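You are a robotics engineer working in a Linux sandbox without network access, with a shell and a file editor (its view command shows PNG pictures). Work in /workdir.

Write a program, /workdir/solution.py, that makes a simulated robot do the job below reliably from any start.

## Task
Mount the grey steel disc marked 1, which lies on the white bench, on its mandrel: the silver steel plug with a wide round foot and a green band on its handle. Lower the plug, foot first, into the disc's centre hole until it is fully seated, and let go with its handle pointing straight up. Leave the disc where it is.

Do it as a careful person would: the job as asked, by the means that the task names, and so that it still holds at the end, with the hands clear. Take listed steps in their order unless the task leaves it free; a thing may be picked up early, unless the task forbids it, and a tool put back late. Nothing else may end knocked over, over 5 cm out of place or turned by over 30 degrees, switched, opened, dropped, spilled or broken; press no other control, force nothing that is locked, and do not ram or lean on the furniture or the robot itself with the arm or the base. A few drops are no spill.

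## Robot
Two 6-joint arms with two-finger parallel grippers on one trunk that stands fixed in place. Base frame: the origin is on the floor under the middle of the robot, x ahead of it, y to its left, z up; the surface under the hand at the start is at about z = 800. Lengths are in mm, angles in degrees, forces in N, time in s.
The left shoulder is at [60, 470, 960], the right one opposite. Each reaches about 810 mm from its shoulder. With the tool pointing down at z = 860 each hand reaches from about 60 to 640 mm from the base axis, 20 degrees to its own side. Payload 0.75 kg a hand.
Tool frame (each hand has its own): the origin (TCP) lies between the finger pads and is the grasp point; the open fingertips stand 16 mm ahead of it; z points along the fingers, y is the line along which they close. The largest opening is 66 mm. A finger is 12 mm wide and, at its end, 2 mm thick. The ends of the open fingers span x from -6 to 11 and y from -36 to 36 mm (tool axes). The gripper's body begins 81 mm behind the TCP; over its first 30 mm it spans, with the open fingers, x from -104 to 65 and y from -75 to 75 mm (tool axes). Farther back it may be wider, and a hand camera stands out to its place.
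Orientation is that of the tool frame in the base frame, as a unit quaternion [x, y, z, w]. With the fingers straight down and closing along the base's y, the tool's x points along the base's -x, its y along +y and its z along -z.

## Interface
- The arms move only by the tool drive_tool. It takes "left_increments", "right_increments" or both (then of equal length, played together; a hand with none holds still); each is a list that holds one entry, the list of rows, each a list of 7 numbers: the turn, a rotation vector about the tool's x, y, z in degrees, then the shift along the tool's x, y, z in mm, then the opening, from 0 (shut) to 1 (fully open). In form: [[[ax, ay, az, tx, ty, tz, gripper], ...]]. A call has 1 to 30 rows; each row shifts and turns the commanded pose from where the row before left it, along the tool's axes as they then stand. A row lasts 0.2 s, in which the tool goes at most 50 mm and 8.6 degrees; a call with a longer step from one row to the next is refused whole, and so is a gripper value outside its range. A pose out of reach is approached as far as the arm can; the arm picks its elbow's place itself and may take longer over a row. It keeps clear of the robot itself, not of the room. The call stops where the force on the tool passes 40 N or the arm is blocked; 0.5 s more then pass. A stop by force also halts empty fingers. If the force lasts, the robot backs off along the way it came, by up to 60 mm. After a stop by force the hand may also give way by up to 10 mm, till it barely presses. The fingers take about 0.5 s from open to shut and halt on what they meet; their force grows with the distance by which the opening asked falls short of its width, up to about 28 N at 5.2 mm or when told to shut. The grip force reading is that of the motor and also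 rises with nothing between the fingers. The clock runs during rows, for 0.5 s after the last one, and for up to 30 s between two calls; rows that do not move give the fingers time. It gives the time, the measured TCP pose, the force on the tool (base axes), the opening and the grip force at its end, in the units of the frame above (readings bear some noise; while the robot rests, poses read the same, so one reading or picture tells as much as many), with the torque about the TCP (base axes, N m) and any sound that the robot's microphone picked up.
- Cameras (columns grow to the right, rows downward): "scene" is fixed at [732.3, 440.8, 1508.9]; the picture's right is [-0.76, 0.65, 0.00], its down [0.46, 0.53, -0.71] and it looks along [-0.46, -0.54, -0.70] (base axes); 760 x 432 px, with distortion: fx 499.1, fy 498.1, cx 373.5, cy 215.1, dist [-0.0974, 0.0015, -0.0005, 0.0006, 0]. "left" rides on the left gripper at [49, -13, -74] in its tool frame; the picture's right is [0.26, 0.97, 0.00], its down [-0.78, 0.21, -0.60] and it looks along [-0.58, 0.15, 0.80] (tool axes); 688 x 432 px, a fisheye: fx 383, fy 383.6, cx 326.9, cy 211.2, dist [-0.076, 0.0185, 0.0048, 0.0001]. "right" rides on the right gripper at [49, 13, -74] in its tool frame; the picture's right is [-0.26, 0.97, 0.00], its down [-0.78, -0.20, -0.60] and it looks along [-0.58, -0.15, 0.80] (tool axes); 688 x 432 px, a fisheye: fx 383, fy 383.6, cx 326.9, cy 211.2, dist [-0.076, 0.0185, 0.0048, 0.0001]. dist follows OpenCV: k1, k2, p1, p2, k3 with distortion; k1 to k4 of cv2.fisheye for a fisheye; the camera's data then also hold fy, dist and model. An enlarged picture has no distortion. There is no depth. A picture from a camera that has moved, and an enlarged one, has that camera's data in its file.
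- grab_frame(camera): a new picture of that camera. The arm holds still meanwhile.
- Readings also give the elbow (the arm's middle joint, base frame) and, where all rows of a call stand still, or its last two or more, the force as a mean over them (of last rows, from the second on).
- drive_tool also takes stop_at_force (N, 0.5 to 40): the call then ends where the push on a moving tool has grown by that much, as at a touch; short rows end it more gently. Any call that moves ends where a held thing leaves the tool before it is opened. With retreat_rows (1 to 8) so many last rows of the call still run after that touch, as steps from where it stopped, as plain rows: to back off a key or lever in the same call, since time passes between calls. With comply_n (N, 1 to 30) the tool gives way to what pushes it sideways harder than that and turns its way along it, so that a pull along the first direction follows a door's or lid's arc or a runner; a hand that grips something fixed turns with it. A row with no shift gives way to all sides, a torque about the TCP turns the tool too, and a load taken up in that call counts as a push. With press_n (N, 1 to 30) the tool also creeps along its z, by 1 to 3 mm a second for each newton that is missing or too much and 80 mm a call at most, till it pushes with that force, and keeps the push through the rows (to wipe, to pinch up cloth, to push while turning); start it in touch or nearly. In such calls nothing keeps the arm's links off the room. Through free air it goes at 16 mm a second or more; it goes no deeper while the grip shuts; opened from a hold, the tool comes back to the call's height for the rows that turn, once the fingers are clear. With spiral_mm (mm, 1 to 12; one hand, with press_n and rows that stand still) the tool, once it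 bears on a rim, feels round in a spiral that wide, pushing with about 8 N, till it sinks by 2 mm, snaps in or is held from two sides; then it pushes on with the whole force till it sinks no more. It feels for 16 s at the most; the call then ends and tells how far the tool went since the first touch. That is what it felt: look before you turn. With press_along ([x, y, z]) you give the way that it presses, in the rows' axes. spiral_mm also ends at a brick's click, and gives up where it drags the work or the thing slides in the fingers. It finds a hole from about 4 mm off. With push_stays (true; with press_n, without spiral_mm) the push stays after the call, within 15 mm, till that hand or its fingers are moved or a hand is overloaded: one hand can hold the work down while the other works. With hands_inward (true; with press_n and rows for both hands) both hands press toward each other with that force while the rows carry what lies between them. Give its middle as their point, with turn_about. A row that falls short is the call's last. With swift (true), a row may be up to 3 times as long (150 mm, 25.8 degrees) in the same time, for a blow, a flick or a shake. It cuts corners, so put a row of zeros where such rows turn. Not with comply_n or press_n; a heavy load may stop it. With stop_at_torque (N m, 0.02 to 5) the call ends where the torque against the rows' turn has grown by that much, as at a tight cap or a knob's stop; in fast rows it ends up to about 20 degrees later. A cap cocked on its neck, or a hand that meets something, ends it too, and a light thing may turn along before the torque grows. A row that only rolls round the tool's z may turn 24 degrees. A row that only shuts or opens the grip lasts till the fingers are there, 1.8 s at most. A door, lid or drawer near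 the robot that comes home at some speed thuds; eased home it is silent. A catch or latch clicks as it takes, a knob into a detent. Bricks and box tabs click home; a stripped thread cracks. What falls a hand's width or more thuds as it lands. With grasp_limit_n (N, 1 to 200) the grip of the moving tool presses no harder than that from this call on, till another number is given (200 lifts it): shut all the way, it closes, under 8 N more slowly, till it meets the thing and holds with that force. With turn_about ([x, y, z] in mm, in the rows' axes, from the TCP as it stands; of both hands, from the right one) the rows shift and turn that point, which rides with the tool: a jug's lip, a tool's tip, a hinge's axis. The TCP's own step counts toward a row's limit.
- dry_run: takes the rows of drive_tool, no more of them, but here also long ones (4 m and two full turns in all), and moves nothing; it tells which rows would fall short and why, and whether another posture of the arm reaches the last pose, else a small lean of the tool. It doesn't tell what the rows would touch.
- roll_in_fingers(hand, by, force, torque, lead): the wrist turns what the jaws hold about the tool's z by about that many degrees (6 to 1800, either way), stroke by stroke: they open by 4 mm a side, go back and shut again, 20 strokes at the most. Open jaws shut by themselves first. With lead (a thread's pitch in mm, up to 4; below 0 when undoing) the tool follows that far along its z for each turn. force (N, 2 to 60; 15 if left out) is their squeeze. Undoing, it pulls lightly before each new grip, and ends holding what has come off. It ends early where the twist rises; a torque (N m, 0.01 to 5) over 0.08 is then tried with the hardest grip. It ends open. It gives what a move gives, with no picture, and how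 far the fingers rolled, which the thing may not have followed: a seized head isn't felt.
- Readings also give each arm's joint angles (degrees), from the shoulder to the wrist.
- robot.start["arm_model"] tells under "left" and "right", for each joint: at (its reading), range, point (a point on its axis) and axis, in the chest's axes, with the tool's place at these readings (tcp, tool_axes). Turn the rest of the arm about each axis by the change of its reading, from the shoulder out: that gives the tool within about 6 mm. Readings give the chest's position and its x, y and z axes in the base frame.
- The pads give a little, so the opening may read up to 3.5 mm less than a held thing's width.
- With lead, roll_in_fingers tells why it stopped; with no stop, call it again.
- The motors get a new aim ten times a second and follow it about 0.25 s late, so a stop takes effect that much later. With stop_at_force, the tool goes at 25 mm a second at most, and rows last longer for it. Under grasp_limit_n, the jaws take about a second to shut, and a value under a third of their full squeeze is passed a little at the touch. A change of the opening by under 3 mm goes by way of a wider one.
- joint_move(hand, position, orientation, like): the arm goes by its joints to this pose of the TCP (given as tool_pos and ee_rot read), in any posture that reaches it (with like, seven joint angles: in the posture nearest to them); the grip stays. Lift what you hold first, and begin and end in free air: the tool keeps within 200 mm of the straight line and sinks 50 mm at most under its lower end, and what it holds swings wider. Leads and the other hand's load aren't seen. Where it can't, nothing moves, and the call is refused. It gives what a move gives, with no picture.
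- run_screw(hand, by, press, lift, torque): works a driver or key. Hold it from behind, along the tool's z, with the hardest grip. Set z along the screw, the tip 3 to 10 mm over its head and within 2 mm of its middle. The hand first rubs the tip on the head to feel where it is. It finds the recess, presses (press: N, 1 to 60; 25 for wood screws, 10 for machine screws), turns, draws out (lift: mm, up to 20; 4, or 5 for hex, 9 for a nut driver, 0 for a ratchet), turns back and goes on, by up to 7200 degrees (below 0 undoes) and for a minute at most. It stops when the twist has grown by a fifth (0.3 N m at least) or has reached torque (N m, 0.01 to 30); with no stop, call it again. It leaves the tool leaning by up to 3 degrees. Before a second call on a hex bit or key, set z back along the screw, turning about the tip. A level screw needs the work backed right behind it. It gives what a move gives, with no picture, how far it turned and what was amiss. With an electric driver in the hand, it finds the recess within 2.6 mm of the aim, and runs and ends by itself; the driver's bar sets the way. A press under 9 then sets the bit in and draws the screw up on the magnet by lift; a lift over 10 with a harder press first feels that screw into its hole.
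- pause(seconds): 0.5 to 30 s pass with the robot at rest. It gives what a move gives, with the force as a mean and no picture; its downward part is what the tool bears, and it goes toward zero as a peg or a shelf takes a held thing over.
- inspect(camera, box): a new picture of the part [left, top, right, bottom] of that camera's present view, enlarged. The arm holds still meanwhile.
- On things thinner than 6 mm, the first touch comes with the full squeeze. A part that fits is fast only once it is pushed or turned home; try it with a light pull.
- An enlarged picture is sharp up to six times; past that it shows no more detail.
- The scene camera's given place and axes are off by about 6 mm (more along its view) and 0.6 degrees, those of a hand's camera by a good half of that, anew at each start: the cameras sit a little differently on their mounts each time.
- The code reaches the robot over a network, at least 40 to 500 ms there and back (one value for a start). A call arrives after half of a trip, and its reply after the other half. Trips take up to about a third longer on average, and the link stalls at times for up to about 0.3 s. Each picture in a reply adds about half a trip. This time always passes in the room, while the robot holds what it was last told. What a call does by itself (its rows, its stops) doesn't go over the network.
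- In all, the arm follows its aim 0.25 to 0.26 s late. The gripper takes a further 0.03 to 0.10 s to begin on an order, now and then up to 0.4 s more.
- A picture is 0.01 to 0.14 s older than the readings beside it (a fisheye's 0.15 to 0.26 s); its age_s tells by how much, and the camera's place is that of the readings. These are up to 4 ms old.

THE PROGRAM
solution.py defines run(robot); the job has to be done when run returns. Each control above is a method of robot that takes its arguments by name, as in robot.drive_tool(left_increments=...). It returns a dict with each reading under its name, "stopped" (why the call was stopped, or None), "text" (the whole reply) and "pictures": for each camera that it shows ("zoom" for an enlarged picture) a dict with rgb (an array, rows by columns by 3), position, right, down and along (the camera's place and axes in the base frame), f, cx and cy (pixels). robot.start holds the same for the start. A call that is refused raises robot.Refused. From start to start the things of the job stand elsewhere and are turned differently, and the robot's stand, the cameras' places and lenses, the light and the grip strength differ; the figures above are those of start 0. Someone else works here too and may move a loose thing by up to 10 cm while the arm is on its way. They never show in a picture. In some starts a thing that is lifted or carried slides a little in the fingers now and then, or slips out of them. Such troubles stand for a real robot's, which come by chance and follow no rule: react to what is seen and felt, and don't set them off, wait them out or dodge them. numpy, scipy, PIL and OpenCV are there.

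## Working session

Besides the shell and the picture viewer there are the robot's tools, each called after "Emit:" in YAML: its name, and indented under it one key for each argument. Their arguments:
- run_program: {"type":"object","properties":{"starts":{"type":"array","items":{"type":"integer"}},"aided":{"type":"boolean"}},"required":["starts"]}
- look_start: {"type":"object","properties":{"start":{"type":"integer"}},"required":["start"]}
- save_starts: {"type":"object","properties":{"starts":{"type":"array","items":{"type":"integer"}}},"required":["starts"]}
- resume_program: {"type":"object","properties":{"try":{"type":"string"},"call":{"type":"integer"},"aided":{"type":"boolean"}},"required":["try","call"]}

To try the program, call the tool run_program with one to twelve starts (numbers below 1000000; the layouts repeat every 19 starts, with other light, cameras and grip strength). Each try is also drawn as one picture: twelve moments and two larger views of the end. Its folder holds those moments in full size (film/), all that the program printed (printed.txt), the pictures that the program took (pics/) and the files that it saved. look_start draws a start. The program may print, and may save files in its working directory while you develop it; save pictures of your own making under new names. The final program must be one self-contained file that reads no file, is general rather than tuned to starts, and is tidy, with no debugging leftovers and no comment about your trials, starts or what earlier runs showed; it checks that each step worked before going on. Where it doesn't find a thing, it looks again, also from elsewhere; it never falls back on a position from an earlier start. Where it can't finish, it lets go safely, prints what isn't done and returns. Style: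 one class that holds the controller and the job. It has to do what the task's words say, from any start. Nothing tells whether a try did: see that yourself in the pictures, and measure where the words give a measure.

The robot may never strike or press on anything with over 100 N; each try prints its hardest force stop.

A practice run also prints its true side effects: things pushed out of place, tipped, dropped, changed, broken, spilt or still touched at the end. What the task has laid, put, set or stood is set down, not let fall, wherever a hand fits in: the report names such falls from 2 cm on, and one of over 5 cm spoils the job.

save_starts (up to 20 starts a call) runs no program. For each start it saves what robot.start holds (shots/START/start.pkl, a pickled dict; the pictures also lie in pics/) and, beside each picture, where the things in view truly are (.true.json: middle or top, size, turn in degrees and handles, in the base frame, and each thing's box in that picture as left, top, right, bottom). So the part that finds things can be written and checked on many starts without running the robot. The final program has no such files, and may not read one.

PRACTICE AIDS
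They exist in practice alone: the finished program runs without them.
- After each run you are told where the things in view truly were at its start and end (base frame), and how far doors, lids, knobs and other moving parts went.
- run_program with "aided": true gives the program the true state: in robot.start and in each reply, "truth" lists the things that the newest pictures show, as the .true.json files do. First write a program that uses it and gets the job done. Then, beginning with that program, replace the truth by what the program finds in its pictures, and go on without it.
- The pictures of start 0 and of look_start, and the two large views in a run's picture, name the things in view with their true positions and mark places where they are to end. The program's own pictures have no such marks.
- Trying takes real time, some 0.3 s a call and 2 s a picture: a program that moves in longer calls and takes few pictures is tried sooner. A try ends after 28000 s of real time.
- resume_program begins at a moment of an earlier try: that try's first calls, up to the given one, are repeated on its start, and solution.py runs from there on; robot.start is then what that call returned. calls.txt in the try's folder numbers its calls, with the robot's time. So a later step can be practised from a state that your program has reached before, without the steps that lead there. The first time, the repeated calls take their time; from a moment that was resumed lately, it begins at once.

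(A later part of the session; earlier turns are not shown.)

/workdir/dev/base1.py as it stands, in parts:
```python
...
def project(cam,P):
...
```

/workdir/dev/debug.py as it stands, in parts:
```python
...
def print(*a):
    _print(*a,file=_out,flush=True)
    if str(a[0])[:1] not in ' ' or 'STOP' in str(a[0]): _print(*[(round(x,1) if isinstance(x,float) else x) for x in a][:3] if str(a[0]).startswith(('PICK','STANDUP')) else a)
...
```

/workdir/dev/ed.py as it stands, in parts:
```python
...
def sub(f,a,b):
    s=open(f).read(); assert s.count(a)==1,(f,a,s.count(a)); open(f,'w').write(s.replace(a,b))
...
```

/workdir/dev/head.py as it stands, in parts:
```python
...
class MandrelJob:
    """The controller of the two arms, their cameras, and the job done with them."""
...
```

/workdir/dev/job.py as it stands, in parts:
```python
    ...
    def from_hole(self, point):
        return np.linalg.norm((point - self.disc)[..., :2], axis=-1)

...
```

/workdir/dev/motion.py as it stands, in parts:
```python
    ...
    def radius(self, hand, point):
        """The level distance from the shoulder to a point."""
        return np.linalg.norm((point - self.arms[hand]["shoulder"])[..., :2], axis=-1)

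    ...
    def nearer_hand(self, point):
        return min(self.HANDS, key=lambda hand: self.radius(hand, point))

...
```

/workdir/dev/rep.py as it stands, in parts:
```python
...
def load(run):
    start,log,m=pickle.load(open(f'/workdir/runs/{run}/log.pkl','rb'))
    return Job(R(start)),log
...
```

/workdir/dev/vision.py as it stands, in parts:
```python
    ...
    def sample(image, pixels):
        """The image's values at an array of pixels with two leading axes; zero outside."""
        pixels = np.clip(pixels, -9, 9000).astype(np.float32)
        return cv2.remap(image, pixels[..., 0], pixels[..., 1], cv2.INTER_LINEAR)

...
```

```bash
cd /workdir && cat dev/job.py dev/tail.py
```

```text
    def shows_mark(self, view, disc):
        """How well the best match on the disc's face agrees with the figure 1, from 0 to 1."""
        face, usable = self.polar(view, disc, np.arange(90, 60, -0.4), 1180)
        face, usable = (np.hstack([part, part[:, :60]]) for part in (face.mean(2), usable))
        figure = np.zeros((56, 48), np.float32)
        for stroke in (((25, 11), (25, 44)), ((24, 11), (13, 18)), ((12, 44), (36, 44))):
            cv2.line(figure, *stroke, 1.0, 5)
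        match = cv2.matchTemplate(face, cv2.GaussianBlur(figure, (0, 0), 1.8), cv2.TM_CCOEFF_NORMED)
        whole = cv2.matchTemplate(np.float32(usable), np.ones_like(figure), cv2.TM_CCORR) > figure.size - 1
        return float(np.max(np.nan_to_num(match) * whole))

    def is_grey(self, view, disc):
        face, usable = self.polar(view, disc, np.arange(45.0, 80, 5), 90)
        colour = np.median(face[usable], axis=0) if usable.any() else np.array([1.0, 0, 0])
        return colour.min() > 0.72 * colour.max()

    # ---------------------------------------------------------------- looking

    def view_of(self, camera, picture):
        position = np.array(picture["position"])
        axes = np.column_stack([picture["right"], picture["down"], picture["along"]])
        if camera == "scene":
            return self.make_view(picture, position, axes)
        (read, read_axes), (tcp, tool) = self.read_pose(camera), self.pose(camera)
        half = self.now[camera + "_width"] / 2
        finger = np.array([[x, half + y, z] for xs, ys, z in (((-8, 13), (6, 8), 18), ((-22, 24), (8, 44), -38))
                           for x in xs for y in ys])
        fingers = [tcp + (finger * [1, side, 1]) @ tool.T for side in (-1, 1)]
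        return self.make_view(picture, tcp + tool @ read_axes.T @ (position - read),
                              tool @ read_axes.T @ axes, fingers)

    def look(self, camera):
        view = self.view_of(camera, self.call("grab_frame", camera=camera)["pictures"][camera])
        if camera == "scene":
            self.bench_view["image"] = np.maximum(self.bench_view["image"], view["image"])
        return view

    def enlarge(self, camera, box):
        height, width = self.robot.start["pictures"][camera]["rgb"].shape[:2]
        left, top = (int(np.clip(value, 0, most - 40)) for value, most in zip(box[:2], (width, height)))
        box = [left, top, int(np.clip(box[2], left + 40, width)), int(np.clip(box[3], top + 40, height))]
        return self.view_of(camera, self.call("inspect", camera=camera, box=box)["pictures"]["zoom"])

    def enlarge_around(self, camera, view, point, radius):
        middle = self.project(view, point)
        half = radius * view["f"] / np.linalg.norm(point - view["position"])
        return self.enlarge(camera, [*(middle - half), *(middle + half)])

    def level(self, hand, pose, height):
        """Corrects the hand's readings by a thing seen at this pose that stands upright at that height."""
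        position, axes = self.pose(hand)
        swing = self.swing(pose[1], self.UP)
        base = position + swing @ (pose[0] - position)
        self.twist[hand] = self.read_pose(hand)[1].T @ swing @ axes
        self.rise[hand] += height - base[2]
        return np.array([base[0], base[1], height]), self.UP

    def in_work_area(self, point):
        return (all(low <= value <= high for value, (low, high) in zip(point, self.WORK_AREA))
                and -50 < point[2] - self.BENCH_Z < 170)

    def plug_in(self, view, near=None, above=0.0):
        """The plug's pose in a view, or None. A pose like the given one is tried first."""
        def outline(base, axis, eye):
            return self.plug_outline(base, axis, eye, above)

        patches, fits = self.green_patches(view), []
        if near and patches:
            fits.append(self.fit(view, outline, near, 4, (6, 6, 4), self.BAND_MIDDLE / 2))
        for axes, blur in ((self.cone(near[1] if near else self.UP, 11, 1.2), 1), (self.cone(self.UP, 112, 3.5), 2.5)):
            fits += [self.plug_at_patch(view, outline, rays, axes, blur) for rays in patches[:4]]
            fits = [(pose, hits, share) for pose, hits, share in fits
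                    if hits >= 60 and share >= 0.5 and self.in_work_area(pose[0])]
            if fits and max(fits, key=self.merit)[2] >= 0.7:
                break
        if not fits:
            return None
        best = max(fits, key=self.merit)[0]
        return self.fit_in_depth(view, outline, best, 1.5, (2, 2, 4), (0, -4, 4), self.BAND_MIDDLE / 2)[0]

    def discs_in(self, view, xs, ys, spread, plug=None):
        """The poses of the grey discs in a view whose middles lie within these bounds."""
        def outline(base, axis, eye):
            return self.disc_outline(base, axis, eye, plug)

        fits = [self.fit_in_depth(view, outline, (place, self.UP), 9, spread, (0, -9, 9, -18, 18))
                for place in self.rings(view, xs, ys, self.BENCH_Z)]
        return [pose for pose, hits, share in sorted(fits, key=self.merit, reverse=True)
                if hits >= 45 and share >= (0.7 if plug else 0.55) and self.is_grey(view, pose)]

    def search_views(self):
        """Pictures of the bench from one place after another."""
        yield "scene", self.look("scene")
        for hand in self.HANDS:
            if self.pose(hand)[0][2] > self.TRAVEL_Z - 30:
                yield hand, self.look(hand)
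        if self.holder:
            self.set_down()
        for hand in self.HANDS:
            self.park(hand)
        yield "scene", self.look("scene")
        for x, y, z in ((300, 60, 1080), (290, 250, 1080), (400, 130, 1020), (210, 130, 1050), (340, 420, 1080)):
            for hand in self.HANDS:
                place = np.array([x, y * np.sign(self.arms[hand]["shoulder"][1]), z])
                self.travel(hand, place, np.diag([-1.0, 1.0, -1.0]))
                yield "scene", self.look("scene")
                yield hand, self.look(hand)

    def find_disc(self):
        """Looks for the grey disc that is marked 1."""
        for camera, view in self.search_views():
            spread = self.SCENE_SPREAD if camera == "scene" else self.HAND_SPREAD
            for disc in self.discs_in(view, *self.WORK_AREA, spread):
                if self.reaching_tilt(self.nearer_hand(disc[0]), disc[0]) is None:
                    continue
                close = self.enlarge_around(camera, view, disc[0], 1.15 * self.DISC_RADIUS)
                disc = self.fit(close, self.disc_outline, disc, 6, spread)[0]
                if self.shows_mark(close, disc) > 0.72:
                    if camera != "scene":
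                        disc = self.level(camera, disc, self.BENCH_Z)
                    self.disc = np.array([*disc[0][:2], self.BENCH_Z])
                    return
        raise RuntimeError("the disc marked 1 is not to be seen")

    def find_plug(self):
        """Looks for the plug, however it stands or lies."""
        for camera, view in self.search_views():
            plug = self.plug_in(view) if camera != "scene" else None
            for rays in self.green_patches(view):
                sight = self.unit(rays.mean(0))
                place = view["position"] + sight * (self.BENCH_Z + 60 - view["position"][2]) / min(sight[2], -0.01)
                if plug is None and self.in_work_area(place):
                    plug = self.plug_in(self.enlarge_around(camera, view, place, 125))
            if plug is not None:
                self.plug = plug
                return
        raise RuntimeError("the plug is not to be seen")

    def look_close(self, hand):
        """An enlarged picture of what lies at and ahead of the fingers."""
        return self.enlarge(hand, [90, 0, 570, 330])

    def lean(self, plug):
        return self.angle(plug[1], self.UP)

    def from_hole(self, point):
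        return np.linalg.norm((point - self.disc)[..., :2], axis=-1)

    def is_off_disc(self, base):
        return self.from_hole(base) > self.DISC_RADIUS + self.FOOT[2] + 5

    def can_stand(self, base):
        """Whether the foot has the bench or the disc's face under it, and no edge."""
        return base[2] < self.BENCH_Z + 8 or self.is_off_disc(base) or 40 < self.from_hole(base) < 78

    def is_in_hole(self, plug):
        return (self.from_hole(plug[0]) < self.DISC_RADIUS / 2 and self.lean(plug) < 9
                and plug[0][2] < self.disc[2] + self.DISC_HEIGHT - 3)

    def see_free(self, hand, may_hide=False):
        """The free plug's pose by the hand's camera. A plug standing on the bench levels the hand's readings."""
        before, self.plug = self.plug, None
        plug = self.plug_in(self.look_close(hand), before) or self.plug_in(self.look(hand))
        if plug and self.lean(plug) < 12 and self.is_off_disc(plug[0]):
            plug = self.level(hand, plug, self.BENCH_Z)
        there = plug and np.linalg.norm((plug[0] - before[0])[:2]) < 45 and self.angle(plug[1], before[1]) < 20
        self.plug = before if may_hide and not there else plug
        if not there and not may_hide:
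            raise RuntimeError("the plug is not where it was")
        return self.plug

    def held_plug(self):
        """The pose of the plug in the fingers, from how it was last seen to sit in them."""
        position, axes = self.pose(self.holder)
        return position + axes @ self.hold[0], axes @ self.hold[1]

    def take_hold(self, hand, plug):
        position, axes = self.pose(hand)
        self.holder, self.hold, self.plug = hand, ((plug[0] - position) @ axes, plug[1] @ axes), None

    def holds_plug(self, hand):
        return self.opening[hand] == 0 and 17 < self.now[hand + "_width"] < 30

    def see_held(self, above=0.0):
        """Measures how the plug sits in the fingers and returns the picture, or None if it is not made out."""
        hand = self.holder
        if not self.holds_plug(hand):
            raise RuntimeError("the plug has left the fingers")
        for look in (self.look_close, self.look):
            view = look(hand)
            plug = self.plug_in(view, self.held_plug(), above)
            if plug and np.linalg.norm(np.cross(self.pose(hand)[0] - plug[0], plug[1])) < 25:
                self.take_hold(hand, plug)
                return view
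        return None

    def disc_again(self, view, spread, plug=None):
        """The pose of the disc in a view, at or near the place where it was last seen, or None."""
        discs = self.discs_in(view, *((value - 130, value + 130) for value in self.disc[:2]), spread, plug)
        return discs[0] if discs else None

    def see_over_hole(self, tilt_spread):
        """The held plug's pose, measured against the disc, which also levels the hand's readings."""
        hand, spread = self.holder, (20, 8, tilt_spread)
        view = self.see_held(above=self.DISC_HEIGHT + 1)
        if view is None:
            raise RuntimeError("the plug is not to be seen in the fingers")
        plug = self.held_plug()
        disc = self.disc_again(view, spread, plug) or self.disc_again(self.look(hand), spread, plug)
        if disc:
            self.disc = self.level(hand, disc, self.BENCH_Z)[0]
        elif not self.is_in_hole(plug):
            self.disc = None
            raise RuntimeError("the disc is not under the plug")
        return self.held_plug()

    # ---------------------------------------------------------------- handling the plug

    def close_on(self, hand, plug, force=200):
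        self.grip(hand, 0.0, force)
        self.plug = None
        if not self.holds_plug(hand):
            raise RuntimeError("the fingers missed the handle")
        self.take_hold(hand, plug)
        self.borne = 0.0

    def pick(self, hand, tilt, height):
        """Grips the standing or leaning plug by its handle at this height."""
        base, swing = self.plug[0], self.swing(self.UP, self.plug[1])
        place = base + swing @ (150 * self.UP - (75 + 1.6 * tilt) * self.bearing(hand, base))
        self.travel(hand, np.array([*place[:2], self.TRAVEL_Z]), swing @ self.leaning(hand, base, tilt))
        for back in (85, 0, 0, 0):
            base, axis = self.see_free(hand)
            if back and height == self.LIFTING_GRIP:
                tilt = max(tilt, self.lifting_tilt(hand, base))
            axes = self.swing(self.UP, axis) @ self.leaning(hand, base, tilt)
            place = base + height * axis - back * axes[:, 2]
            position, tool = self.pose(hand)
            if not back and np.linalg.norm(place - position) < 3 and abs(self.angle(tool[:, 1], axis) - 90) < 2:
                break
            self.move(hand, place, axes, 120 if back else 70)
        self.close_on(hand, self.plug)

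    def raising_grip(self, hand, plug):
        """The easiest grip for standing the plug up: its strain, the way that it goes, and the tool's axes."""
        base, axis = plug
        hinge = self.unit(np.cross(axis, self.UP))
        edge = -self.FOOT[2] * np.cross(hinge, axis)
        way = np.array([edge + self.rotation(turn * hinge) @ (self.RAISING_GRIP * axis - edge)
                        for turn in np.linspace(0, self.lean(plug), 6)])
        # The plug is first drawn lengthwise, as far as it takes for its foot not to land on the disc's rim.
        pulls = np.arange(0, 90, 5)[:, None] * np.cross(self.UP, hinge)
        beyond = self.from_hole(base + way[-1] + pulls) - self.DISC_RADIUS
        overlap = beyond + self.FOOT[2] if self.from_hole(base) < self.DISC_RADIUS else self.LEAST_ROOM - beyond
        way[1:] += pulls[np.argmin(np.maximum(overlap, 0))]
        side = hinge if hinge @ np.cross(self.UP, self.bearing(hand, base)) > 0 else -hinge
        upright, grips = np.column_stack([np.cross(side, -self.UP), side, -self.UP]), []
        for roll in (0, -10, 10, -18, 18):
            for tilt in (0, -10, 10, -20, 20, -28, 28):
                axes = self.rotation(roll * axis) @ self.rotation(tilt * side) @ upright
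                points = base + way @ self.rotation(roll * axis).T - 4 * axes[:, 2]
                stretch = max(self.EASY_STRETCH, *(self.stretch(hand, point, axes) for point in points))
                strain = stretch + 10 * max(stretch - self.MOST_STRETCH, 0) + abs(tilt) / 3000 + abs(roll) / 100
                grips.append((strain, points, axes))
        return min(grips, key=lambda grip: grip[0])

    def stand_up(self):
        """Takes the fallen plug near its top and swings it up about the edge of its foot, in a light grip."""
        hand = min(self.HANDS, key=lambda hand: self.raising_grip(hand, self.plug)[0])
        strain, way, axes = self.raising_grip(hand, self.plug)
        if strain > 1.5:
            self.plug = None
            raise RuntimeError("the plug lies out of reach")
        place = way[0] + 70 * axes[:, 0] - 40 * self.bearing(hand, way[0])
        self.travel(hand, np.array([*place[:2], self.TRAVEL_Z - 20]), axes)
        for back in (65, 36, 30, 0):
            # From close by, the foot may hide the handle; and the fingers keep off the disc.
            _, way, axes = self.raising_grip(hand, self.see_free(hand, may_hide=back < 65))
            away = axes[:, 1] * (axes[:, 1] @ self.unit((way[0] - self.disc) * [1, 1, 0]))
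            aside = np.clip(self.DISC_RADIUS + 42 - self.from_hole(way[0]), 0, 18) * away
            try:
                self.move(hand, way[0] + aside - back * axes[:, 2], axes, 70 if back else 40, touching=not back)
            except RuntimeError:
                # A stop in the last move means that the fingertips have reached the bench.
                if back:
                    raise
        self.close_on(hand, self.plug, force=10)
        self.holder = None
        for point in way[1:] + np.linspace(1, 0, 6)[1:, None] * (self.pose(hand)[0] - way[0]):
            self.move(hand, point, axes, 50, touching=True)
        self.grip(hand, 1.0)
        self.withdraw(hand)

    def bring(self, base, speed, touching=False, within=None):
        """Moves the held plug, upright, to have its base there; returns how far off it came to rest."""
        hand = self.holder
        (position, axes), plug = self.pose(hand), self.held_plug()
        turn = self.swing(plug[1], self.UP)
        if np.linalg.norm((base - plug[0])[:2]) > 20:
            turn = self.swing(self.bearing(hand, plug[0]), self.bearing(hand, base)) @ turn
        goal = base + turn @ (position - plug[0]), turn @ axes
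        if within:
            self.settle(hand, *goal, speed, within)
        else:
            self.move(hand, *goal, speed, touching)
        return self.held_plug()[0] - base

    def held_tilt(self):
        """How far the tool leans outward when the plug in it is upright."""
        base, axis = self.held_plug()
        fingers = self.swing(axis, self.UP) @ self.pose(self.holder)[1][:, 2]
        return np.degrees(np.arctan2(fingers @ self.bearing(self.holder, base), -fingers[2]))

    def lift(self, height):
        """Raises the held plug's base to a height. Where the arm falls short, it lifts only nearer in from then on."""
        hand, base = self.holder, self.held_plug()[0]
        try:
            if self.bring(np.array([*base[:2], height]), 40, within=4)[2] > -7:
                return
        except RuntimeError:
            if not self.holds_plug(hand):
                raise
        limit = self.radius(hand, base) - self.RADIUS_PER_DEGREE * self.held_tilt() - 25
        self.lifting_radius = np.clip(limit, self.lifting_radius - 40, self.lifting_radius)
        raise RuntimeError("the arm does not lift the plug here")

    def carry(self, place):
        """Carries the plug to above a place, no higher than it takes to clear the disc."""
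        hand = self.holder
        passes = self.from_hole(np.linspace(self.held_plug()[0], place, 25)).min()
        height = self.BENCH_Z + 13 + self.DISC_HEIGHT * (passes < self.DISC_RADIUS + self.LEAST_ROOM - 3)
        for _ in range(8):
            base, self.borne = self.held_plug()[0], 1.0
            way = (place - base) * [1, 1, 0]
            if np.linalg.norm(way) < 12 or self.is_in_hole(self.held_plug()):
                break
            if base[2] > height - 7:
                leg = way / np.ceil(np.linalg.norm(way) / 150)
                self.bring(np.array([*(base + leg)[:2], height]), 60)
            elif not self.is_off_disc(base) and not self.can_lift(hand, self.held_tilt() - 12, base):
                # It stands on the disc too far out to be lifted, and is first drawn inward over it.
                self.borne = 0.5
                self.bring(base - 25 * self.bearing(hand, base), 30, touching=True)
            else:
                self.lift(height)
            self.see_held()
            if self.hold[0] @ self.hold[1] < -self.RAISING_GRIP and self.can_stand(self.held_plug()[0]):
                self.set_down()
                raise RuntimeError("the plug has slid in the fingers")

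    def slide(self, place):
        """Slides the standing plug over the bench and round the disc, where it is too far out to be lifted."""
        self.borne = 0.3
        for _ in range(8):
            base = self.held_plug()[0]
            way = (place - base) * [1, 1, 0]
            if np.linalg.norm(way) < 10:
                break
            goal = base + way / np.ceil(np.linalg.norm(way) / 85)
            away = (goal - self.disc) * [1, 1, 0]
            room = min(self.DISC_RADIUS + self.AMPLE_ROOM, self.from_hole(place))
            self.bring(self.disc + self.unit(away) * max(np.linalg.norm(away), room), 50, touching=True)
            self.see_held()

    def let_go(self):
        hand, self.plug = self.holder, self.held_plug()
        self.grip(hand, 1.0)
        self.holder = None
        self.withdraw(hand)

    def set_down(self):
        """Lowers the plug until what is under it bears it, and lets go."""
        base = self.held_plug()[0]
        for height in self.BENCH_Z - np.array([12, 22, 32]):
            if self.bring(np.array([*base[:2], height]), 25, touching=True)[2] > 7:
                return self.let_go()
        self.bring(base, 50)
        raise RuntimeError("nothing bears the plug here")

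    def free_place(self, hand, start):
        """A free place on the bench where this hand can stand the plug for the hand that seats it."""
        cell, view = 5.0, self.bench_view
        gx, gy = np.meshgrid(*(np.arange(low, high, cell) for low, high in self.WORK_AREA))
        bench = np.dstack([gx, gy, np.full_like(gx, self.BENCH_Z)])
        pixels = self.project(view, bench)
        grey = self.sample(view["image"], pixels).mean(2) * self.sample(view["usable"], pixels)
        white = np.percentile(grey[np.abs(self.from_hole(bench) - self.DISC_RADIUS - 40) < 15], 70)
        free = np.uint8(grey > 0.7 * white)
        hidden = self.behind_plug(bench, view["position"], start, self.UP, 14)
        free = np.where(hidden, *(cv2.morphologyEx(free, cv2.MORPH_CLOSE, np.ones((n, n))) for n in (17, 3)))
        room = np.minimum(cell * cv2.distanceTransform(free, cv2.DIST_L2, 5), self.from_hole(bench) - self.DISC_RADIUS)
        beyond = self.radius(self.nearer_hand(self.disc), bench) - self.lifting_radius
        cost = (np.maximum(beyond, 25) + 3 * np.maximum(beyond, 50) + 0.5 * np.maximum(self.radius(hand, bench), 570)
                - 2 * np.minimum(room, self.AMPLE_ROOM) - 20 * np.minimum(room, self.LEAST_ROOM)
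                + 0.05 * np.linalg.norm((bench - start)[..., :2], axis=2))
        return bench[np.unravel_index(cost.argmin(), cost.shape)]

    # ---------------------------------------------------------------- the job

    def take(self):
        """Grips the standing plug: with the hand that seats it if that can lift it, else with the nearer."""
        seater, base = self.nearer_hand(self.disc), self.plug[0]
        if not self.can_lift(seater, self.EASY_TILT, base) and self.is_off_disc(base):
            for hand in self.HANDS:
                self.park(hand)
                self.look("scene")
            hand = self.nearer_hand(base)
            place = self.free_place(hand, base)
            if self.radius(seater, base) > self.radius(seater, place) + 18:
                tilts = [self.reaching_tilt(hand, point) for point in (base, place)]
                if None in tilts:
                    self.plug = None
                    raise RuntimeError("the plug is out of reach")
                if self.can_lift(hand, self.EASY_TILT, base, place):
                    return self.pick(hand, self.lifting_tilt(hand, base, place), self.LIFTING_GRIP)
                return self.pick(hand, max(tilts), self.SLIDING_GRIP)
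        return self.pick(seater, self.lifting_tilt(seater, base, self.disc), self.LIFTING_GRIP)

    def hand_over(self):
        """Stands the held plug where the hand that seats it can lift it. One in the hole is left there."""
        if self.is_in_hole(self.held_plug()):
            return self.let_go()
        hand, base = self.holder, self.held_plug()[0]
        disc = self.disc_again(self.look("scene"), self.SCENE_SPREAD)
        if disc and self.from_hole(disc[0]) > 20:
            self.disc = np.array([*disc[0][:2], self.BENCH_Z])
        place = self.free_place(hand, base)
        if self.is_off_disc(base) and not self.can_lift(hand, min(self.held_tilt(), self.MOST_TILT), base, place):
            self.slide(place)
        else:
            self.carry(place)
        self.set_down()

    def ease_in(self, stalls):
        """Pushes the foot on into the hole. One that leans or has caught is first rocked past upright.

        The hand only shifts, for the plug swivels between the fingers.
        """
        hand, plug = self.holder, self.held_plug()
        position, axes = self.pose(hand)
        upright = plug[0] + self.swing(plug[1], self.UP) @ (position - plug[0])
        inward, lean = -self.bearing(hand, plug[0]), self.lean(plug)
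        if lean > 1.2 or stalls or not self.is_in_hole(plug):
            way = self.unit((upright - position) * [1, 1, 0] + 0.7 * inward)
            self.move(hand, upright + min(3 + lean + 1.5 * stalls, 9) * way - 5 * self.UP, axes, 10, touching=True)
        self.move(hand, np.array([*(upright + inward)[:2], self.pose(hand)[0][2] - 11]), axes, 15, touching=True)

    def seat(self):
        """Lowers the held plug into the hole, checking it by sight, and lets go once it is at the bottom."""
        plug = self.held_plug()
        if self.from_hole(plug[0]) > 20 and not self.is_in_hole(plug):
            self.carry(self.disc)
        self.borne, lowest, stalls, misses = 1.0, np.inf, 0, 0
        for look in range(30):
            plug = self.see_over_hole(0.1 if look else 2.0)
            base, mouth = plug[0], self.disc + self.DISC_HEIGHT * self.UP
            inward = np.interp(self.radius(self.holder, mouth), self.AIM_RADII, self.AIM_INWARD)
            aim = mouth - (inward + (0, 0.5, -0.5)[misses % 3]) * self.bearing(self.holder, mouth)
            height, off, lean = base[2] - mouth[2], np.linalg.norm((base - aim)[:2]), self.lean(plug)
            stalls, lowest = stalls + 1 if height > lowest - 1.2 else 0, min(height, lowest)
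            if self.is_in_hole(plug):
                left = height + self.DISC_HEIGHT
                if left < 1.5 or stalls >= (2 if left < 4 else 5):
                    return self.let_go()
                self.ease_in(stalls)
                continue
            if height < 2 and self.from_hole(base) < 2.2 and lean < 3.5 and stalls < 2:
                self.ease_in(stalls)
                continue
            lowest = np.inf
            if height < 2:
                misses += 1
                self.bring(np.array([*base[:2], mouth[2] + 8]), 20, touching=True)
            elif self.held_tilt() > self.MOST_TILT + 10:
                return self.hand_over()
            elif height < 9 and off < 1.25 and lean < 1.5:
                self.bring(aim - 8 * self.UP, 15, touching=True)
            else:
                self.bring(aim + (5 if off < 20 else 12) * self.UP, 30, within=1.2)
        raise RuntimeError("the plug does not go into the hole")

    def is_seated(self):
        """Looks, with the hand clear, whether the plug stands upright at the bottom of the hole."""
        hand = self.nearer_hand(self.disc)
        place = self.disc - 130 * self.bearing(hand, self.disc)
        self.travel(hand, np.array([*place[:2], self.TRAVEL_Z - 20]), self.leaning(hand, self.disc, 15))
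        view = self.look_close(hand)
        self.plug, plug = None, self.plug_in(view, above=self.DISC_HEIGHT + 1)
        disc = plug and self.disc_again(view, self.HAND_SPREAD, plug)
        if disc is None:
            raise RuntimeError("the plug and the disc are not to be seen together")
        self.plug = plug = self.plug_in(view, disc, self.DISC_HEIGHT + 1) or plug
        height, lean = (plug[0] - disc[0]) @ disc[1], self.angle(plug[1], disc[1])
        off = np.linalg.norm(np.cross(plug[0] - disc[0], disc[1]))
        print(f"The foot is {height:.1f} mm above the bottom, {off:.1f} mm off centre, leaning {lean:.1f} degrees.")
        return height < 2.5 and off < 4 and lean < 3.5

    def clear_empty_hands(self):
        """Takes a hand that has shut on nothing away from the work and opens it."""
        if self.holder and not self.holds_plug(self.holder):
            self.holder = None
        for hand in self.HANDS:
            if hand != self.holder and self.opening[hand] < 1:
                if self.now[hand + "_width"] < 5:
                    self.withdraw(hand)
                self.grip(hand, 1.0)
                self.withdraw(hand)

    def step(self, stuck):
        """Does the next thing that the state of the work calls for; True once the job is done."""
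        self.clear_empty_hands()
        if self.disc is None:
            self.find_disc()
        if self.holder is None:
            if self.plug is None:
                self.find_plug()
            if self.from_hole(self.plug[0]) < 30 and self.lean(self.plug) < 12 and self.is_seated():
                return True
            if self.lean(self.plug) > 45:
                self.stand_up()
                return False
            self.take()
        elif stuck:
            self.hand_over()
            return False
        hand, base, tilt = self.holder, self.held_plug()[0], self.held_tilt()
        lifts = not self.is_off_disc(base) or self.can_lift(hand, tilt + 8, base)
        suits = hand == self.nearer_hand(self.disc) and 10 < tilt < self.MOST_TILT + 4 and lifts
        if suits or self.is_in_hole(self.held_plug()):
            self.seat()
        else:
            self.hand_over()
        return False

    def leave(self):
        """Stands a plug that is still held on the bench and takes both hands clear."""
        for attempt in range(3):
            try:
                self.clear_empty_hands()
                if self.holder and attempt == 0 and self.disc is not None:
                    self.hand_over()
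                if self.holder:
                    self.set_down()
                for hand in self.HANDS:
                    self.park(hand)
                return
            except RuntimeError as trouble:
                print(f"Trouble while clearing away: {trouble}.")

    def run(self):
        done, troubles = False, 0
        for _ in range(24):
            try:
                done, troubles = self.step(stuck=troubles >= 2), 0
            except RuntimeError as trouble:
                troubles += 1
                print(f"Trouble: {trouble}.")
            if done or troubles >= 8:
                break
        self.leave()
        print("Done: the plug is seated in the disc marked 1." if done
              else "Not done: the plug is not seated in the disc marked 1.")


def run(robot):
    MandrelJob(robot).run()
```

```bash
cd /workdir && cat dev/edge.py dev/scan.py dev/scan2.py dev/ed.py dev/debug.py dev/brief.py
```

```text
import sys,json,pickle,glob,cv2,numpy as np
src=''.join(open(f'/workdir/dev/{n}.py').read() for n in ('head','motion','vision','job')); exec(src)
np.set_printoptions(precision=2,suppress=True,linewidth=200)
class R: pass
out=[]; D={}
for d in glob.glob('/workdir/shots/*'):
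    s=int(d.split('/')[-1])
    r=R(); r.start=pickle.load(open(d+'/start.pkl','rb')); J=MandrelJob(r); v=J.bench_view
    T={}
    for c in ('scene','left','right'):
        T.update({t['name']:t for t in json.load(open(f'{d}/pics/000_{c}.true.json'))['things']})
    plug=np.array([*T['bore plug']['centre'][:2],800]); disc=np.array(T['bore of disc one']['top'])
    ds=[x for x in J.discs_in(v,*J.WORK_AREA,J.SCENE_SPREAD) if np.linalg.norm(x[0]-disc)<40]
    J.disc=np.array([*ds[0][0][:2],800]); D[s]=(J.disc,disc,plug)
    xs=np.arange(180,J.disc[0]-40,2.0); ys=np.arange(-300,301,10.0); sl=np.linspace(-0.1,0.1,41)
    sc=[]
    for k in sl:
        P=np.dstack(np.broadcast_arrays(xs[:,None]+k*ys,ys,800.0)); px=J.project(v,P)
        im=np.log(J.sample(v['image'],px)+20); us=J.sample(v['usable'],px)>0
        g=(im[4:]-im[:-4])*(us[4:]&us[:-4])[...,None]
        sc.append(np.linalg.norm(np.median(g,1),axis=1))
    sc=np.array(sc); prof=sc.max(0); x=xs[2:-2]
    pk=[i for i in range(1,len(x)-1) if prof[i]>=prof[max(i-4,0):i+5].max() and prof[i]>0.025]
    out.append((s%19,s,round(disc[0]),[(round(x[i]-J.disc[0]+disc[0]),round(sl[sc[:,i].argmax()],3),round(prof[i],2)) for i in pk[::-1]][:3]))
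pickle.dump(D,open('/tmp/D.pkl','wb'))
for o in sorted(out): print(*o[:3],*[f'{a}/{b}/{c:.2f}' for a,b,c in o[3]])
import sys,json,pickle,glob,cv2,numpy as np
src=''.join(open(f'/workdir/dev/{n}.py').read() for n in ('head','motion','vision','job')); exec(src)
np.set_printoptions(precision=0,suppress=True,linewidth=200)
class R: pass
rows=[]
for d in sorted(glob.glob('/workdir/shots/*')):
    s=int(d.split('/')[-1])
    if not os.path.exists(d+'/start.pkl') if (os:=__import__('os')) else 0: continue
    r=R(); r.start=pickle.load(open(d+'/start.pkl','rb')); J=MandrelJob(r); v=J.bench_view
    T={}
    for c in ('scene','left','right'):
        T.update({t['name']:t for t in json.load(open(f'{d}/pics/000_{c}.true.json'))['things']})
    inscene=[t['name'] for t in json.load(open(f'{d}/pics/000_scene.true.json'))['things']]
    plug=np.array([*T['bore plug']['centre'][:2],800]); disc=np.array(T['bore of disc one']['top'])
    ds=J.discs_in(v,*J.WORK_AREA,J.SCENE_SPREAD); ds=[x for x in ds if np.linalg.norm(x[0]-disc)<40]
    J.disc=np.array([*ds[0][0][:2],800]) if ds else disc
    pl=None
    for rays in J.green_patches(v):
        si=J.unit(rays.mean(0)); p=v['position']+si*(900-v['position'][2])/si[2]
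        if np.linalg.norm((p-plug)[:2])<40: pl=p
    st=np.array([*pl[:2],800]) if pl is not None else plug
    h=J.nearer_hand(plug); place=J.free_place(h,st)
    rows.append((v['position'][0],s,v['position'],'disc',(J.disc-disc)[:2] if ds else None,'plug',None if pl is None else (pl-plug)[:2],'place',place[:2],[round(J.radius(k,place)) for k in J.HANDS],round(J.from_hole(place)),round(float(v['rgb'].mean()))))
for r in sorted(rows,key=lambda r:r[0]): print(*r[1:])
import sys,json,pickle,glob,cv2,numpy as np
src=''.join(open(f'/workdir/dev/{n}.py').read() for n in ('head','motion','vision','job')); exec(src)
class R: pass
fs=[]
for s in sys.argv[1:]:
    d=f'/workdir/shots/{s}'
    r=R(); r.start=pickle.load(open(d+'/start.pkl','rb')); J=MandrelJob(r); v=J.bench_view
    T={}
    for c in ('scene','left','right'):
        T.update({t['name']:t for t in json.load(open(f'{d}/pics/000_{c}.true.json'))['things']})
    plug=np.array([*T['bore plug']['centre'][:2],800]); disc=np.array(T['bore of disc one']['top'])
    ds=[x for x in J.discs_in(v,*J.WORK_AREA,J.SCENE_SPREAD) if np.linalg.norm(x[0]-disc)<40]
    J.disc=np.array([*ds[0][0][:2],800]); st=plug+J.disc-disc
    place=J.free_place(J.nearer_hand(plug),st); im=v['rgb'][...,::-1].copy()
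    a=np.linspace(0,6.28,40)
    for p in J.project(v,place+27*np.column_stack([np.cos(a),np.sin(a),0*a])): cv2.circle(im,tuple(p.astype(int)),1,(0,0,255),-1)
    cv2.putText(im,f'{s} {place[:2]}',(5,420),0,0.7,(0,255,255),2)
    cv2.imwrite(f'/tmp/f{s}.png',im)
import os
os.chdir('/workdir/dev')
def sub(f,a,b):
    s=open(f).read(); assert s.count(a)==1,(f,a,s.count(a)); open(f,'w').write(s.replace(a,b))
def block(f,start,end,new):
    s=open(f).read(); i=s.index(start); k=s.index(end,i) if end else len(s); open(f,'w').write(s[:i]+new+s[k:])


import pickle, time
np.set_printoptions(precision=1, suppress=True, linewidth=200)
_out=open('dbg.txt','w'); _print=print
def print(*a):
    _print(*a,file=_out,flush=True)
    if str(a[0])[:1] not in ' ' or 'STOP' in str(a[0]): _print(*[(round(x,1) if isinstance(x,float) else x) for x in a][:3] if str(a[0]).startswith(('PICK','STANDUP')) else a)
class Dev(MandrelJob):
    log=[]; moves=[]; n=0; t=0; truth={}; ncall=0
    def call(self, control, **k):
        prev={a:b for a,b in self.now.items() if a.startswith(self.HANDS)}
        r=super().call(control, **k); self.ncall+=1
        self.t=r.get('t') or self.t
        self.log.append((control,k,r,prev))
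        if 'truth' in r: self.truth={t['name']:t for t in r['truth']}
        if r.get('stopped'): print('   STOP',control,r['stopped'][:90],[r.get(h+'_ft_force') for h in self.HANDS],self.tr())
        if 'out of reach' in r.get('text','') : print('SHORT',[l for l in r['text'].splitlines() if 'out of reach' in l])
        return r
    def tr(self):
        return ' '.join(f"{n[:4]}={self.truth[n]['centre']}/{self.truth[n]['tilt']}" for n in ('bore plug','steel disc') if n in self.truth)
    def move(self,hand,position,axes,speed=180.0,touching=False):
        q0=self.read_joints(hand); p0=self.pose(hand)[0]
        e=super().move(hand,position,axes,speed,touching)
        q1=self.read_joints(hand); qc=self.inverse(hand,*(self.command[hand] or self.read_pose(hand)),q1)
        er=Rotation.from_matrix(self.pose(hand)[1]@axes.T).as_rotvec(degrees=True)
        print(f' c{self.ncall} t={self.t} mv {hand[0]} {position} d={np.linalg.norm(position-p0):.0f} err {e} {er} lead {qc-q1} q3,5={q1[2]:.0f},{q1[4]:.0f} F{self.now[hand+"_ft_force"]} w{self.now[hand+"_width"]}', 'T' if touching else '')
        return e
    def free_place(self,*a):
        p=super().free_place(*a); print('   PLACE',a,p,[round(self.radius(h,p)) for h in self.HANDS]); return p
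    def seat(self): print('SEAT'); super().seat()
    def hand_over(self): print('HANDOVER'); super().hand_over()
    def stand_up(self): print('STANDUP',self.plug); super().stand_up()
    def dots(self,view,out,col):
        im=view.setdefault('dbg',view['rgb'][...,::-1].copy())
        if 'id' not in view:
            self.n+=1; view['id']=f'v{self.n:02d}_c{self.ncall}.jpg'
            im[cv2.morphologyEx(view['usable'],cv2.MORPH_GRADIENT,np.ones((2,2)))>0]=(255,128,0)
        if out is not None:
            u,n,s=self.trace(view,*out)
            for x in u[s]: cv2.circle(im,tuple(np.round(x*8).astype(int)),7,col,-1,cv2.LINE_AA,3)
        cv2.imwrite(view['id'],im); return view['id']
    def fit(self,*a,**k):
        r=super().fit(*a,**k); self.fits.append(r); return r
    fits=[]
    def q(self,pose):
        for p,h,s in self.fits:
            if p is pose: return f'{h}/{s:.2f}'
    def plug_in(self,view,*a,**k):
        self.fits=[]; t=time.process_time(); p=super().plug_in(view,*a,**k)
        name=self.dots(view,p and self.plug_outline(*p,view['position']),(0,0,255))
        print('   plug',name,p and (p[0],np.degrees(p[1][:2]),self.q(p)),self.tr(),f'cpu {time.process_time()-t:.1f}', '' if p else sorted([(h,round(s,2)) for _,h,s in self.fits])[-2:]); return p
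    def discs_in(self,view,xs,ys,spread,plug=None):
        self.fits=[]; ds=super().discs_in(view,xs,ys,spread,plug)
        name=self.dots(view,None,0)
        for d in ds: self.dots(view,self.disc_outline(*d,view['position'],plug),(0,255,255))
        print('   disc',name,[(d[0],np.degrees(d[1][:2]),self.q(d)) for d in ds],'' if ds else [(h,round(s,2)) for _,h,s in self.fits])
        if ds and plug: print('      REL',plug[0]-ds[0][0]-((plug[0]-ds[0][0])@ds[0][1])*(ds[0][1]-self.UP),np.degrees(plug[1]-ds[0][1])[:2])
        return ds
    def shows_mark(self,v,d):
        m=super().shows_mark(v,d); print('   mark',round(m,2)); return m
    def see_held(self,*a,**k):
        v=super().see_held(*a,**k); print('      hold',self.hold[0],np.degrees(self.hold[1][:2])); return v
    def pick(self,hand,tilt,*a):
        print('PICK',hand,tilt,a,self.plug); return super().pick(hand,tilt,*a)
    def grip(self,hand,o,*a,**k):
        super().grip(hand,o,*a,**k); print(f' c{self.ncall} grip',hand,o,self.now[hand+'_width'],self.now[hand+'_finger_force'],self.pose(hand)[0],'twist',Rotation.from_matrix(self.twist[hand]).as_rotvec(degrees=True),round(self.rise[hand],1))
def run(robot):
    job=Dev(robot)
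    try: job.run()
    finally: pickle.dump((robot.start,job.log,job.moves),open('log.pkl','wb'))
import sys,re,numpy as np
for run in sys.argv[1:]:
    L=open(f'/workdir/runs/{run}/dbg.txt').read().splitlines()
    F=[(np.linalg.norm(eval(m.group(1))),l.split()[0]) for l in L for m in [re.search(r'F(\[[^\]]*\])',l)] if m]
    print('==',run,'maxF',[(round(a),b) for a,b in sorted(F)[-3:]])
    s=''
    for l in L:
        if l.startswith('      REL'): s+=' '+re.sub(r'\s+',' ',l[9:]).replace('[ ','[').replace('] [','|')
        elif ' mv ' in l: s+=' T' if l.endswith('T') else ' .'
        elif ' grip ' in l: s+=' G'+l.split()[3]
        elif l[:1]!=' ': s+='\n  '+l[:40]
    print(s)
```

```bash
cd /workdir && cp -r dev dev_v7 && cat > /tmp/e1.py <<'EOF'
import sys; sys.path.insert(0,'/workdir/dev')
from ed import *
sub('job.py','''    def free_place(self, hand, start):
''','''    def from_edge(self, points):
        """How far points lie from the bench's near edge: the first long straight line from the disc inward."""
        view, slopes, scores = self.bench_view, np.linspace(-0.05, 0.05, 21), []
        xs, ys = np.arange(max(self.disc[0] - 40, 220), 170, -2.0), np.arange(-300, 301, 10.0)
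        for slope in slopes:
            pixels = self.project(view, np.dstack(np.broadcast_arrays(xs[:, None] + slope * ys, ys, self.BENCH_Z)))
            shade, usable = np.log(self.sample(view["image"], pixels) + 20), self.sample(view["usable"], pixels)
            steps = (shade[4:] - shade[:-4]) * (usable[4:] * usable[:-4])[..., None]
            scores.append(np.linalg.norm(np.median(steps, axis=1), axis=1))
        strong = np.flatnonzero(np.max(scores, axis=0) > 0.1)
        if not len(strong):
            return points[..., 0] - xs[-1]
        line = np.array(scores)[:, strong[0]:strong[0] + 6]
        turn, step = np.unravel_index(line.argmax(), line.shape)
        return points[..., 0] - xs[strong[0] + step + 2] - slopes[turn] * points[..., 1]

    def free_place(self, hand, start):
''')
sub('job.py','''        room = np.minimum(cell * cv2.distanceTransform(free, cv2.DIST_L2, 5), self.from_hole(bench) - self.DISC_RADIUS)
''','''        room = np.min([cell * cv2.distanceTransform(free, cv2.DIST_L2, 5), self.from_edge(bench),
                       self.from_hole(bench) - self.DISC_RADIUS], axis=0)
''')
EOF
python3 /tmp/e1.py && cat > dev/scan3.py <<'EOF'
import sys,json,pickle,glob,cv2,numpy as np,os
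src=''.join(open(f'/workdir/dev/{n}.py').read() for n in ('head','motion','vision','job')); exec(src)
np.set_printoptions(precision=0,suppress=True,linewidth=200)
class R: pass
D=pickle.load(open('/tmp/D.pkl','rb')); rows=[]
for s,(seen,disc,plug) in D.items():
    r=R(); r.start=pickle.load(open(f'/workdir/shots/{s}/start.pkl','rb')); J=MandrelJob(r)
    J.disc=seen; off=(seen-disc)*[1,1,0]
    h=J.nearer_hand(plug); place=J.free_place(h,plug+off)
    e0=-J.from_edge(np.array([0,0,800.]))-off[0]
    rows.append((s%19,s,'edge',round(e0),'place',(place-off)[:2],'in',round(J.from_edge(place)),'hole',round(J.from_hole(place)),[round(J.radius(k,place)) for k in J.HANDS]))
for r in sorted(rows,key=lambda r:r[:2]): print(*r)
EOF
ls /tmp/D.pkl && time python3 dev/scan3.py
```

```text
/tmp/D.pkl
0 0 edge 269 place [356.  11.] in 87 hole 208 [545, 570]
0 513 edge 259 place [354.   9.] in 95 hole 211 [545, 570]
0 532 edge 267 place [364.  24.] in 98 hole 192 [542, 568]
0 551 edge 261 place [367.  12.] in 105 hole 202 [545, 570]
0 570 edge 271 place [348.   4.] in 77 hole 219 [545, 570]
0 589 edge 269 place [351.  26.] in 82 hole 199 [545, 570]
1 1 edge 318 place [395.  48.] in 78 hole 251 [544, 624]
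1 514 edge 320 place [406.  37.] in 86 hole 260 [544, 624]
1 533 edge 322 place [402.  44.] in 80 hole 254 [545, 610]
1 552 edge 322 place [399.  44.] in 77 hole 254 [545, 610]
1 571 edge 320 place [397.  48.] in 78 hole 251 [543, 624]
1 590 edge 320 place [395.  49.] in 75 hole 250 [544, 617]
2 2 edge 272 place [377.  21.] in 105 hole 289 [544, 577]
2 515 edge 270 place [372.  29.] in 102 hole 285 [544, 594]
2 534 edge 268 place [366.  31.] in 98 hole 287 [544, 594]
2 553 edge 264 place [379.  31.] in 115 hole 279 [544, 594]
2 572 edge 274 place [369.  28.] in 95 hole 288 [544, 594]
2 591 edge 268 place [382.  14.] in 114 hole 290 [544, 594]
3 3 edge 321 place [415.  61.] in 94 hole 183 [546, 641]
3 516 edge 321 place [387.  28.] in 67 hole 219 [544, 594]
3 535 edge 321 place [392.  49.] in 71 hole 198 [545, 610]
3 554 edge 319 place [388.  49.] in 69 hole 199 [547, 597]
3 573 edge 321 place [388.  45.] in 68 hole 202 [546, 603]
3 592 edge 321 place [389.  47.] in 67 hole 200 [544, 617]
4 4 edge 267 place [338.  20.] in 71 hole 342 [542, 568]
4 517 edge 277 place [350.  22.] in 73 hole 335 [542, 568]
4 536 edge 277 place [347.   5.] in 70 hole 350 [545, 570]
4 555 edge 283 place [360.  19.] in 77 hole 332 [544, 561]
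4 574 edge 275 place [347.   1.] in 72 hole 354 [544, 545]
4 593 edge 269 place [348.   5.] in 79 hole 349 [544, 561]
5 5 edge 321 place [367. -16.] in 46 hole 146 [587, 545]
5 518 edge 315 place [363. -17.] in 48 hole 149 [577, 560]
5 537 edge 315 place [359.  -9.] in 44 hole 145 [569, 552]
5 556 edge 327 place [374. -28.] in 47 hole 151 [577, 544]
5 575 edge 321 place [384. 238.] in 62 hole 162 [411, 769]
5 594 edge 323 place [368. -26.] in 46 hole 152 [581, 540]
6 6 edge 274 place [362.  24.] in 89 hole 176 [544, 577]
6 500 edge 274 place [385.  28.] in 111 hole 169 [542, 584]
6 519 edge 276 place [386.  29.] in 110 hole 168 [544, 594]
6 538 edge 266 place [384.  29.] in 118 hole 168 [544, 594]
6 557 edge 274 place [395.  32.] in 121 hole 165 [544, 594]
6 576 edge 266 place [380.  31.] in 114 hole 167 [544, 594]
6 595 edge 266 place [380.  19.] in 114 hole 179 [545, 587]
7 7 edge 271 place [351. -24.] in 80 hole 167 [541, 558]
7 501 edge 275 place [341. -21.] in 66 hole 167 [564, 530]
7 520 edge 281 place [348. -28.] in 67 hole 171 [566, 523]
7 539 edge 277 place [340. -18.] in 63 hole 164 [564, 530]
7 558 edge 277 place [331.  -8.] in 54 hole 158 [556, 538]
7 577 edge 269 place [325. -15.] in 56 hole 168 [566, 514]
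7 596 edge 277 place [324.   6.] in 47 hole 149 [546, 529]
8 8 edge 270 place [337.  12.] in 67 hole 174 [547, 547]
8 502 edge 262 place [345.   2.] in 83 hole 179 [543, 552]
8 521 edge 272 place [349.  12.] in 77 hole 169 [542, 568]
8 540 edge 260 place [346.  10.] in 86 hole 172 [544, 561]
8 559 edge 266 place [344.   5.] in 78 hole 177 [542, 568]
8 578 edge 270 place [345.   6.] in 75 hole 176 [545, 554]
8 597 edge 268 place [351.  12.] in 83 hole 167 [545, 570]
9 9 edge 319 place [391.  33.] in 72 hole 172 [545, 610]
9 503 edge 323 place [389.  41.] in 67 hole 169 [546, 603]
9 522 edge 319 place [389.  13.] in 70 hole 186 [545, 610]
9 541 edge 323 place [389.  28.] in 67 hole 177 [551, 592]
9 560 edge 323 place [392.  34.] in 69 hole 171 [544, 594]
9 579 edge 319 place [389.  36.] in 70 hole 172 [550, 599]
9 598 edge 321 place [388.  35.] in 67 hole 174 [544, 594]
10 10 edge 269 place [342.   5.] in 73 hole 186 [544, 561]
10 504 edge 271 place [355.   5.] in 84 hole 174 [544, 545]
10 523 edge 273 place [344.   3.] in 71 hole 185 [544, 561]
10 542 edge 275 place [348.  11.] in 74 hole 177 [544, 561]
10 561 edge 271 place [341.  10.] in 70 hole 184 [542, 568]
10 580 edge 273 place [342.   7.] in 69 hole 184 [544, 561]
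10 599 edge 257 place [327.   8.] in 70 hole 198 [545, 545]
11 11 edge 261 place [358.  11.] in 97 hole 218 [545, 570]
11 505 edge 271 place [380.  22.] in 109 hole 195 [545, 570]
11 524 edge 261 place [364. -10.] in 103 hole 231 [542, 568]
11 543 edge 275 place [356.  19.] in 81 hole 213 [542, 568]
11 562 edge 261 place [365.  33.] in 104 hole 197 [545, 570]
11 581 edge 277 place [366.   7.] in 89 hole 216 [542, 568]
12 12 edge 272 place [344.  13.] in 72 hole 181 [544, 561]
12 506 edge 264 place [332.  -5.] in 68 hole 202 [544, 545]
12 525 edge 264 place [338.  14.] in 74 hole 183 [544, 535]
12 544 edge 266 place [334.   6.] in 68 hole 191 [545, 554]
12 563 edge 268 place [338.  11.] in 70 hole 186 [543, 551]
12 582 edge 270 place [342.  -1.] in 72 hole 195 [544, 544]
13 13 edge 271 place [341.   4.] in 70 hole 177 [548, 557]
13 507 edge 267 place [340.   5.] in 73 hole 177 [543, 551]
13 526 edge 263 place [331.  -4.] in 68 hole 189 [549, 540]
13 545 edge 275 place [346.   9.] in 71 hole 171 [542, 568]
13 564 edge 259 place [345.   1.] in 86 hole 178 [541, 558]
13 583 edge 269 place [351.  -6.] in 82 hole 182 [544, 561]
14 14 edge 324 place [390.  32.] in 66 hole 188 [544, 594]
14 508 edge 318 place [386.  34.] in 69 hole 187 [544, 594]
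14 527 edge 320 place [389.  32.] in 69 hole 188 [547, 596]
14 546 edge 314 place [381.  20.] in 68 hole 201 [545, 587]
14 565 edge 320 place [390.  24.] in 70 hole 195 [545, 587]
14 584 edge 332 place [403.  44.] in 71 hole 172 [544, 617]
15 15 edge 325 place [475. 118.] in 150 hole 172 [543, 721]
15 509 edge 321 place [495. 124.] in 176 hole 168 [544, 735]
15 528 edge 323 place [484. 122.] in 162 hole 168 [543, 728]
15 547 edge 319 place [475. 121.] in 156 hole 168 [542, 714]
15 566 edge 321 place [479. 110.] in 158 hole 179 [545, 704]
15 585 edge 315 place [471. 102.] in 155 hole 187 [545, 703]
16 16 edge 269 place [352.  12.] in 83 hole 205 [545, 570]
16 510 edge 259 place [362.  10.] in 103 hole 198 [545, 570]
16 529 edge 261 place [356.  20.] in 95 hole 198 [545, 570]
16 548 edge 267 place [362.  23.] in 95 hole 191 [545, 570]
16 567 edge 271 place [359.  28.] in 88 hole 191 [545, 570]
16 586 edge 267 place [353.   4.] in 86 hole 209 [542, 568]
17 17 edge 266 place [335. -24.] in 68 hole 165 [562, 527]
17 511 edge 272 place [341. -33.] in 69 hole 172 [570, 509]
17 530 edge 268 place [316. -10.] in 48 hole 158 [568, 516]
17 549 edge 268 place [336. -24.] in 69 hole 164 [567, 533]
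17 568 edge 274 place [336. -31.] in 62 hole 172 [558, 532]
17 587 edge 278 place [343. -21.] in 65 hole 160 [566, 523]
18 18 edge 216 place [364.  17.] in 148 hole 183 [545, 570]
18 512 edge 224 place [360.   8.] in 136 hole 193 [545, 570]
18 531 edge 218 place [360.  26.] in 142 hole 178 [545, 570]
18 550 edge 222 place [346.  10.] in 124 hole 199 [545, 570]
18 569 edge 216 place [349.  18.] in 133 hole 191 [542, 568]
18 588 edge 226 place [366.  17.] in 141 hole 182 [542, 568]
real	0m11.754s
user	0m11.214s
sys	0m0.485s
```

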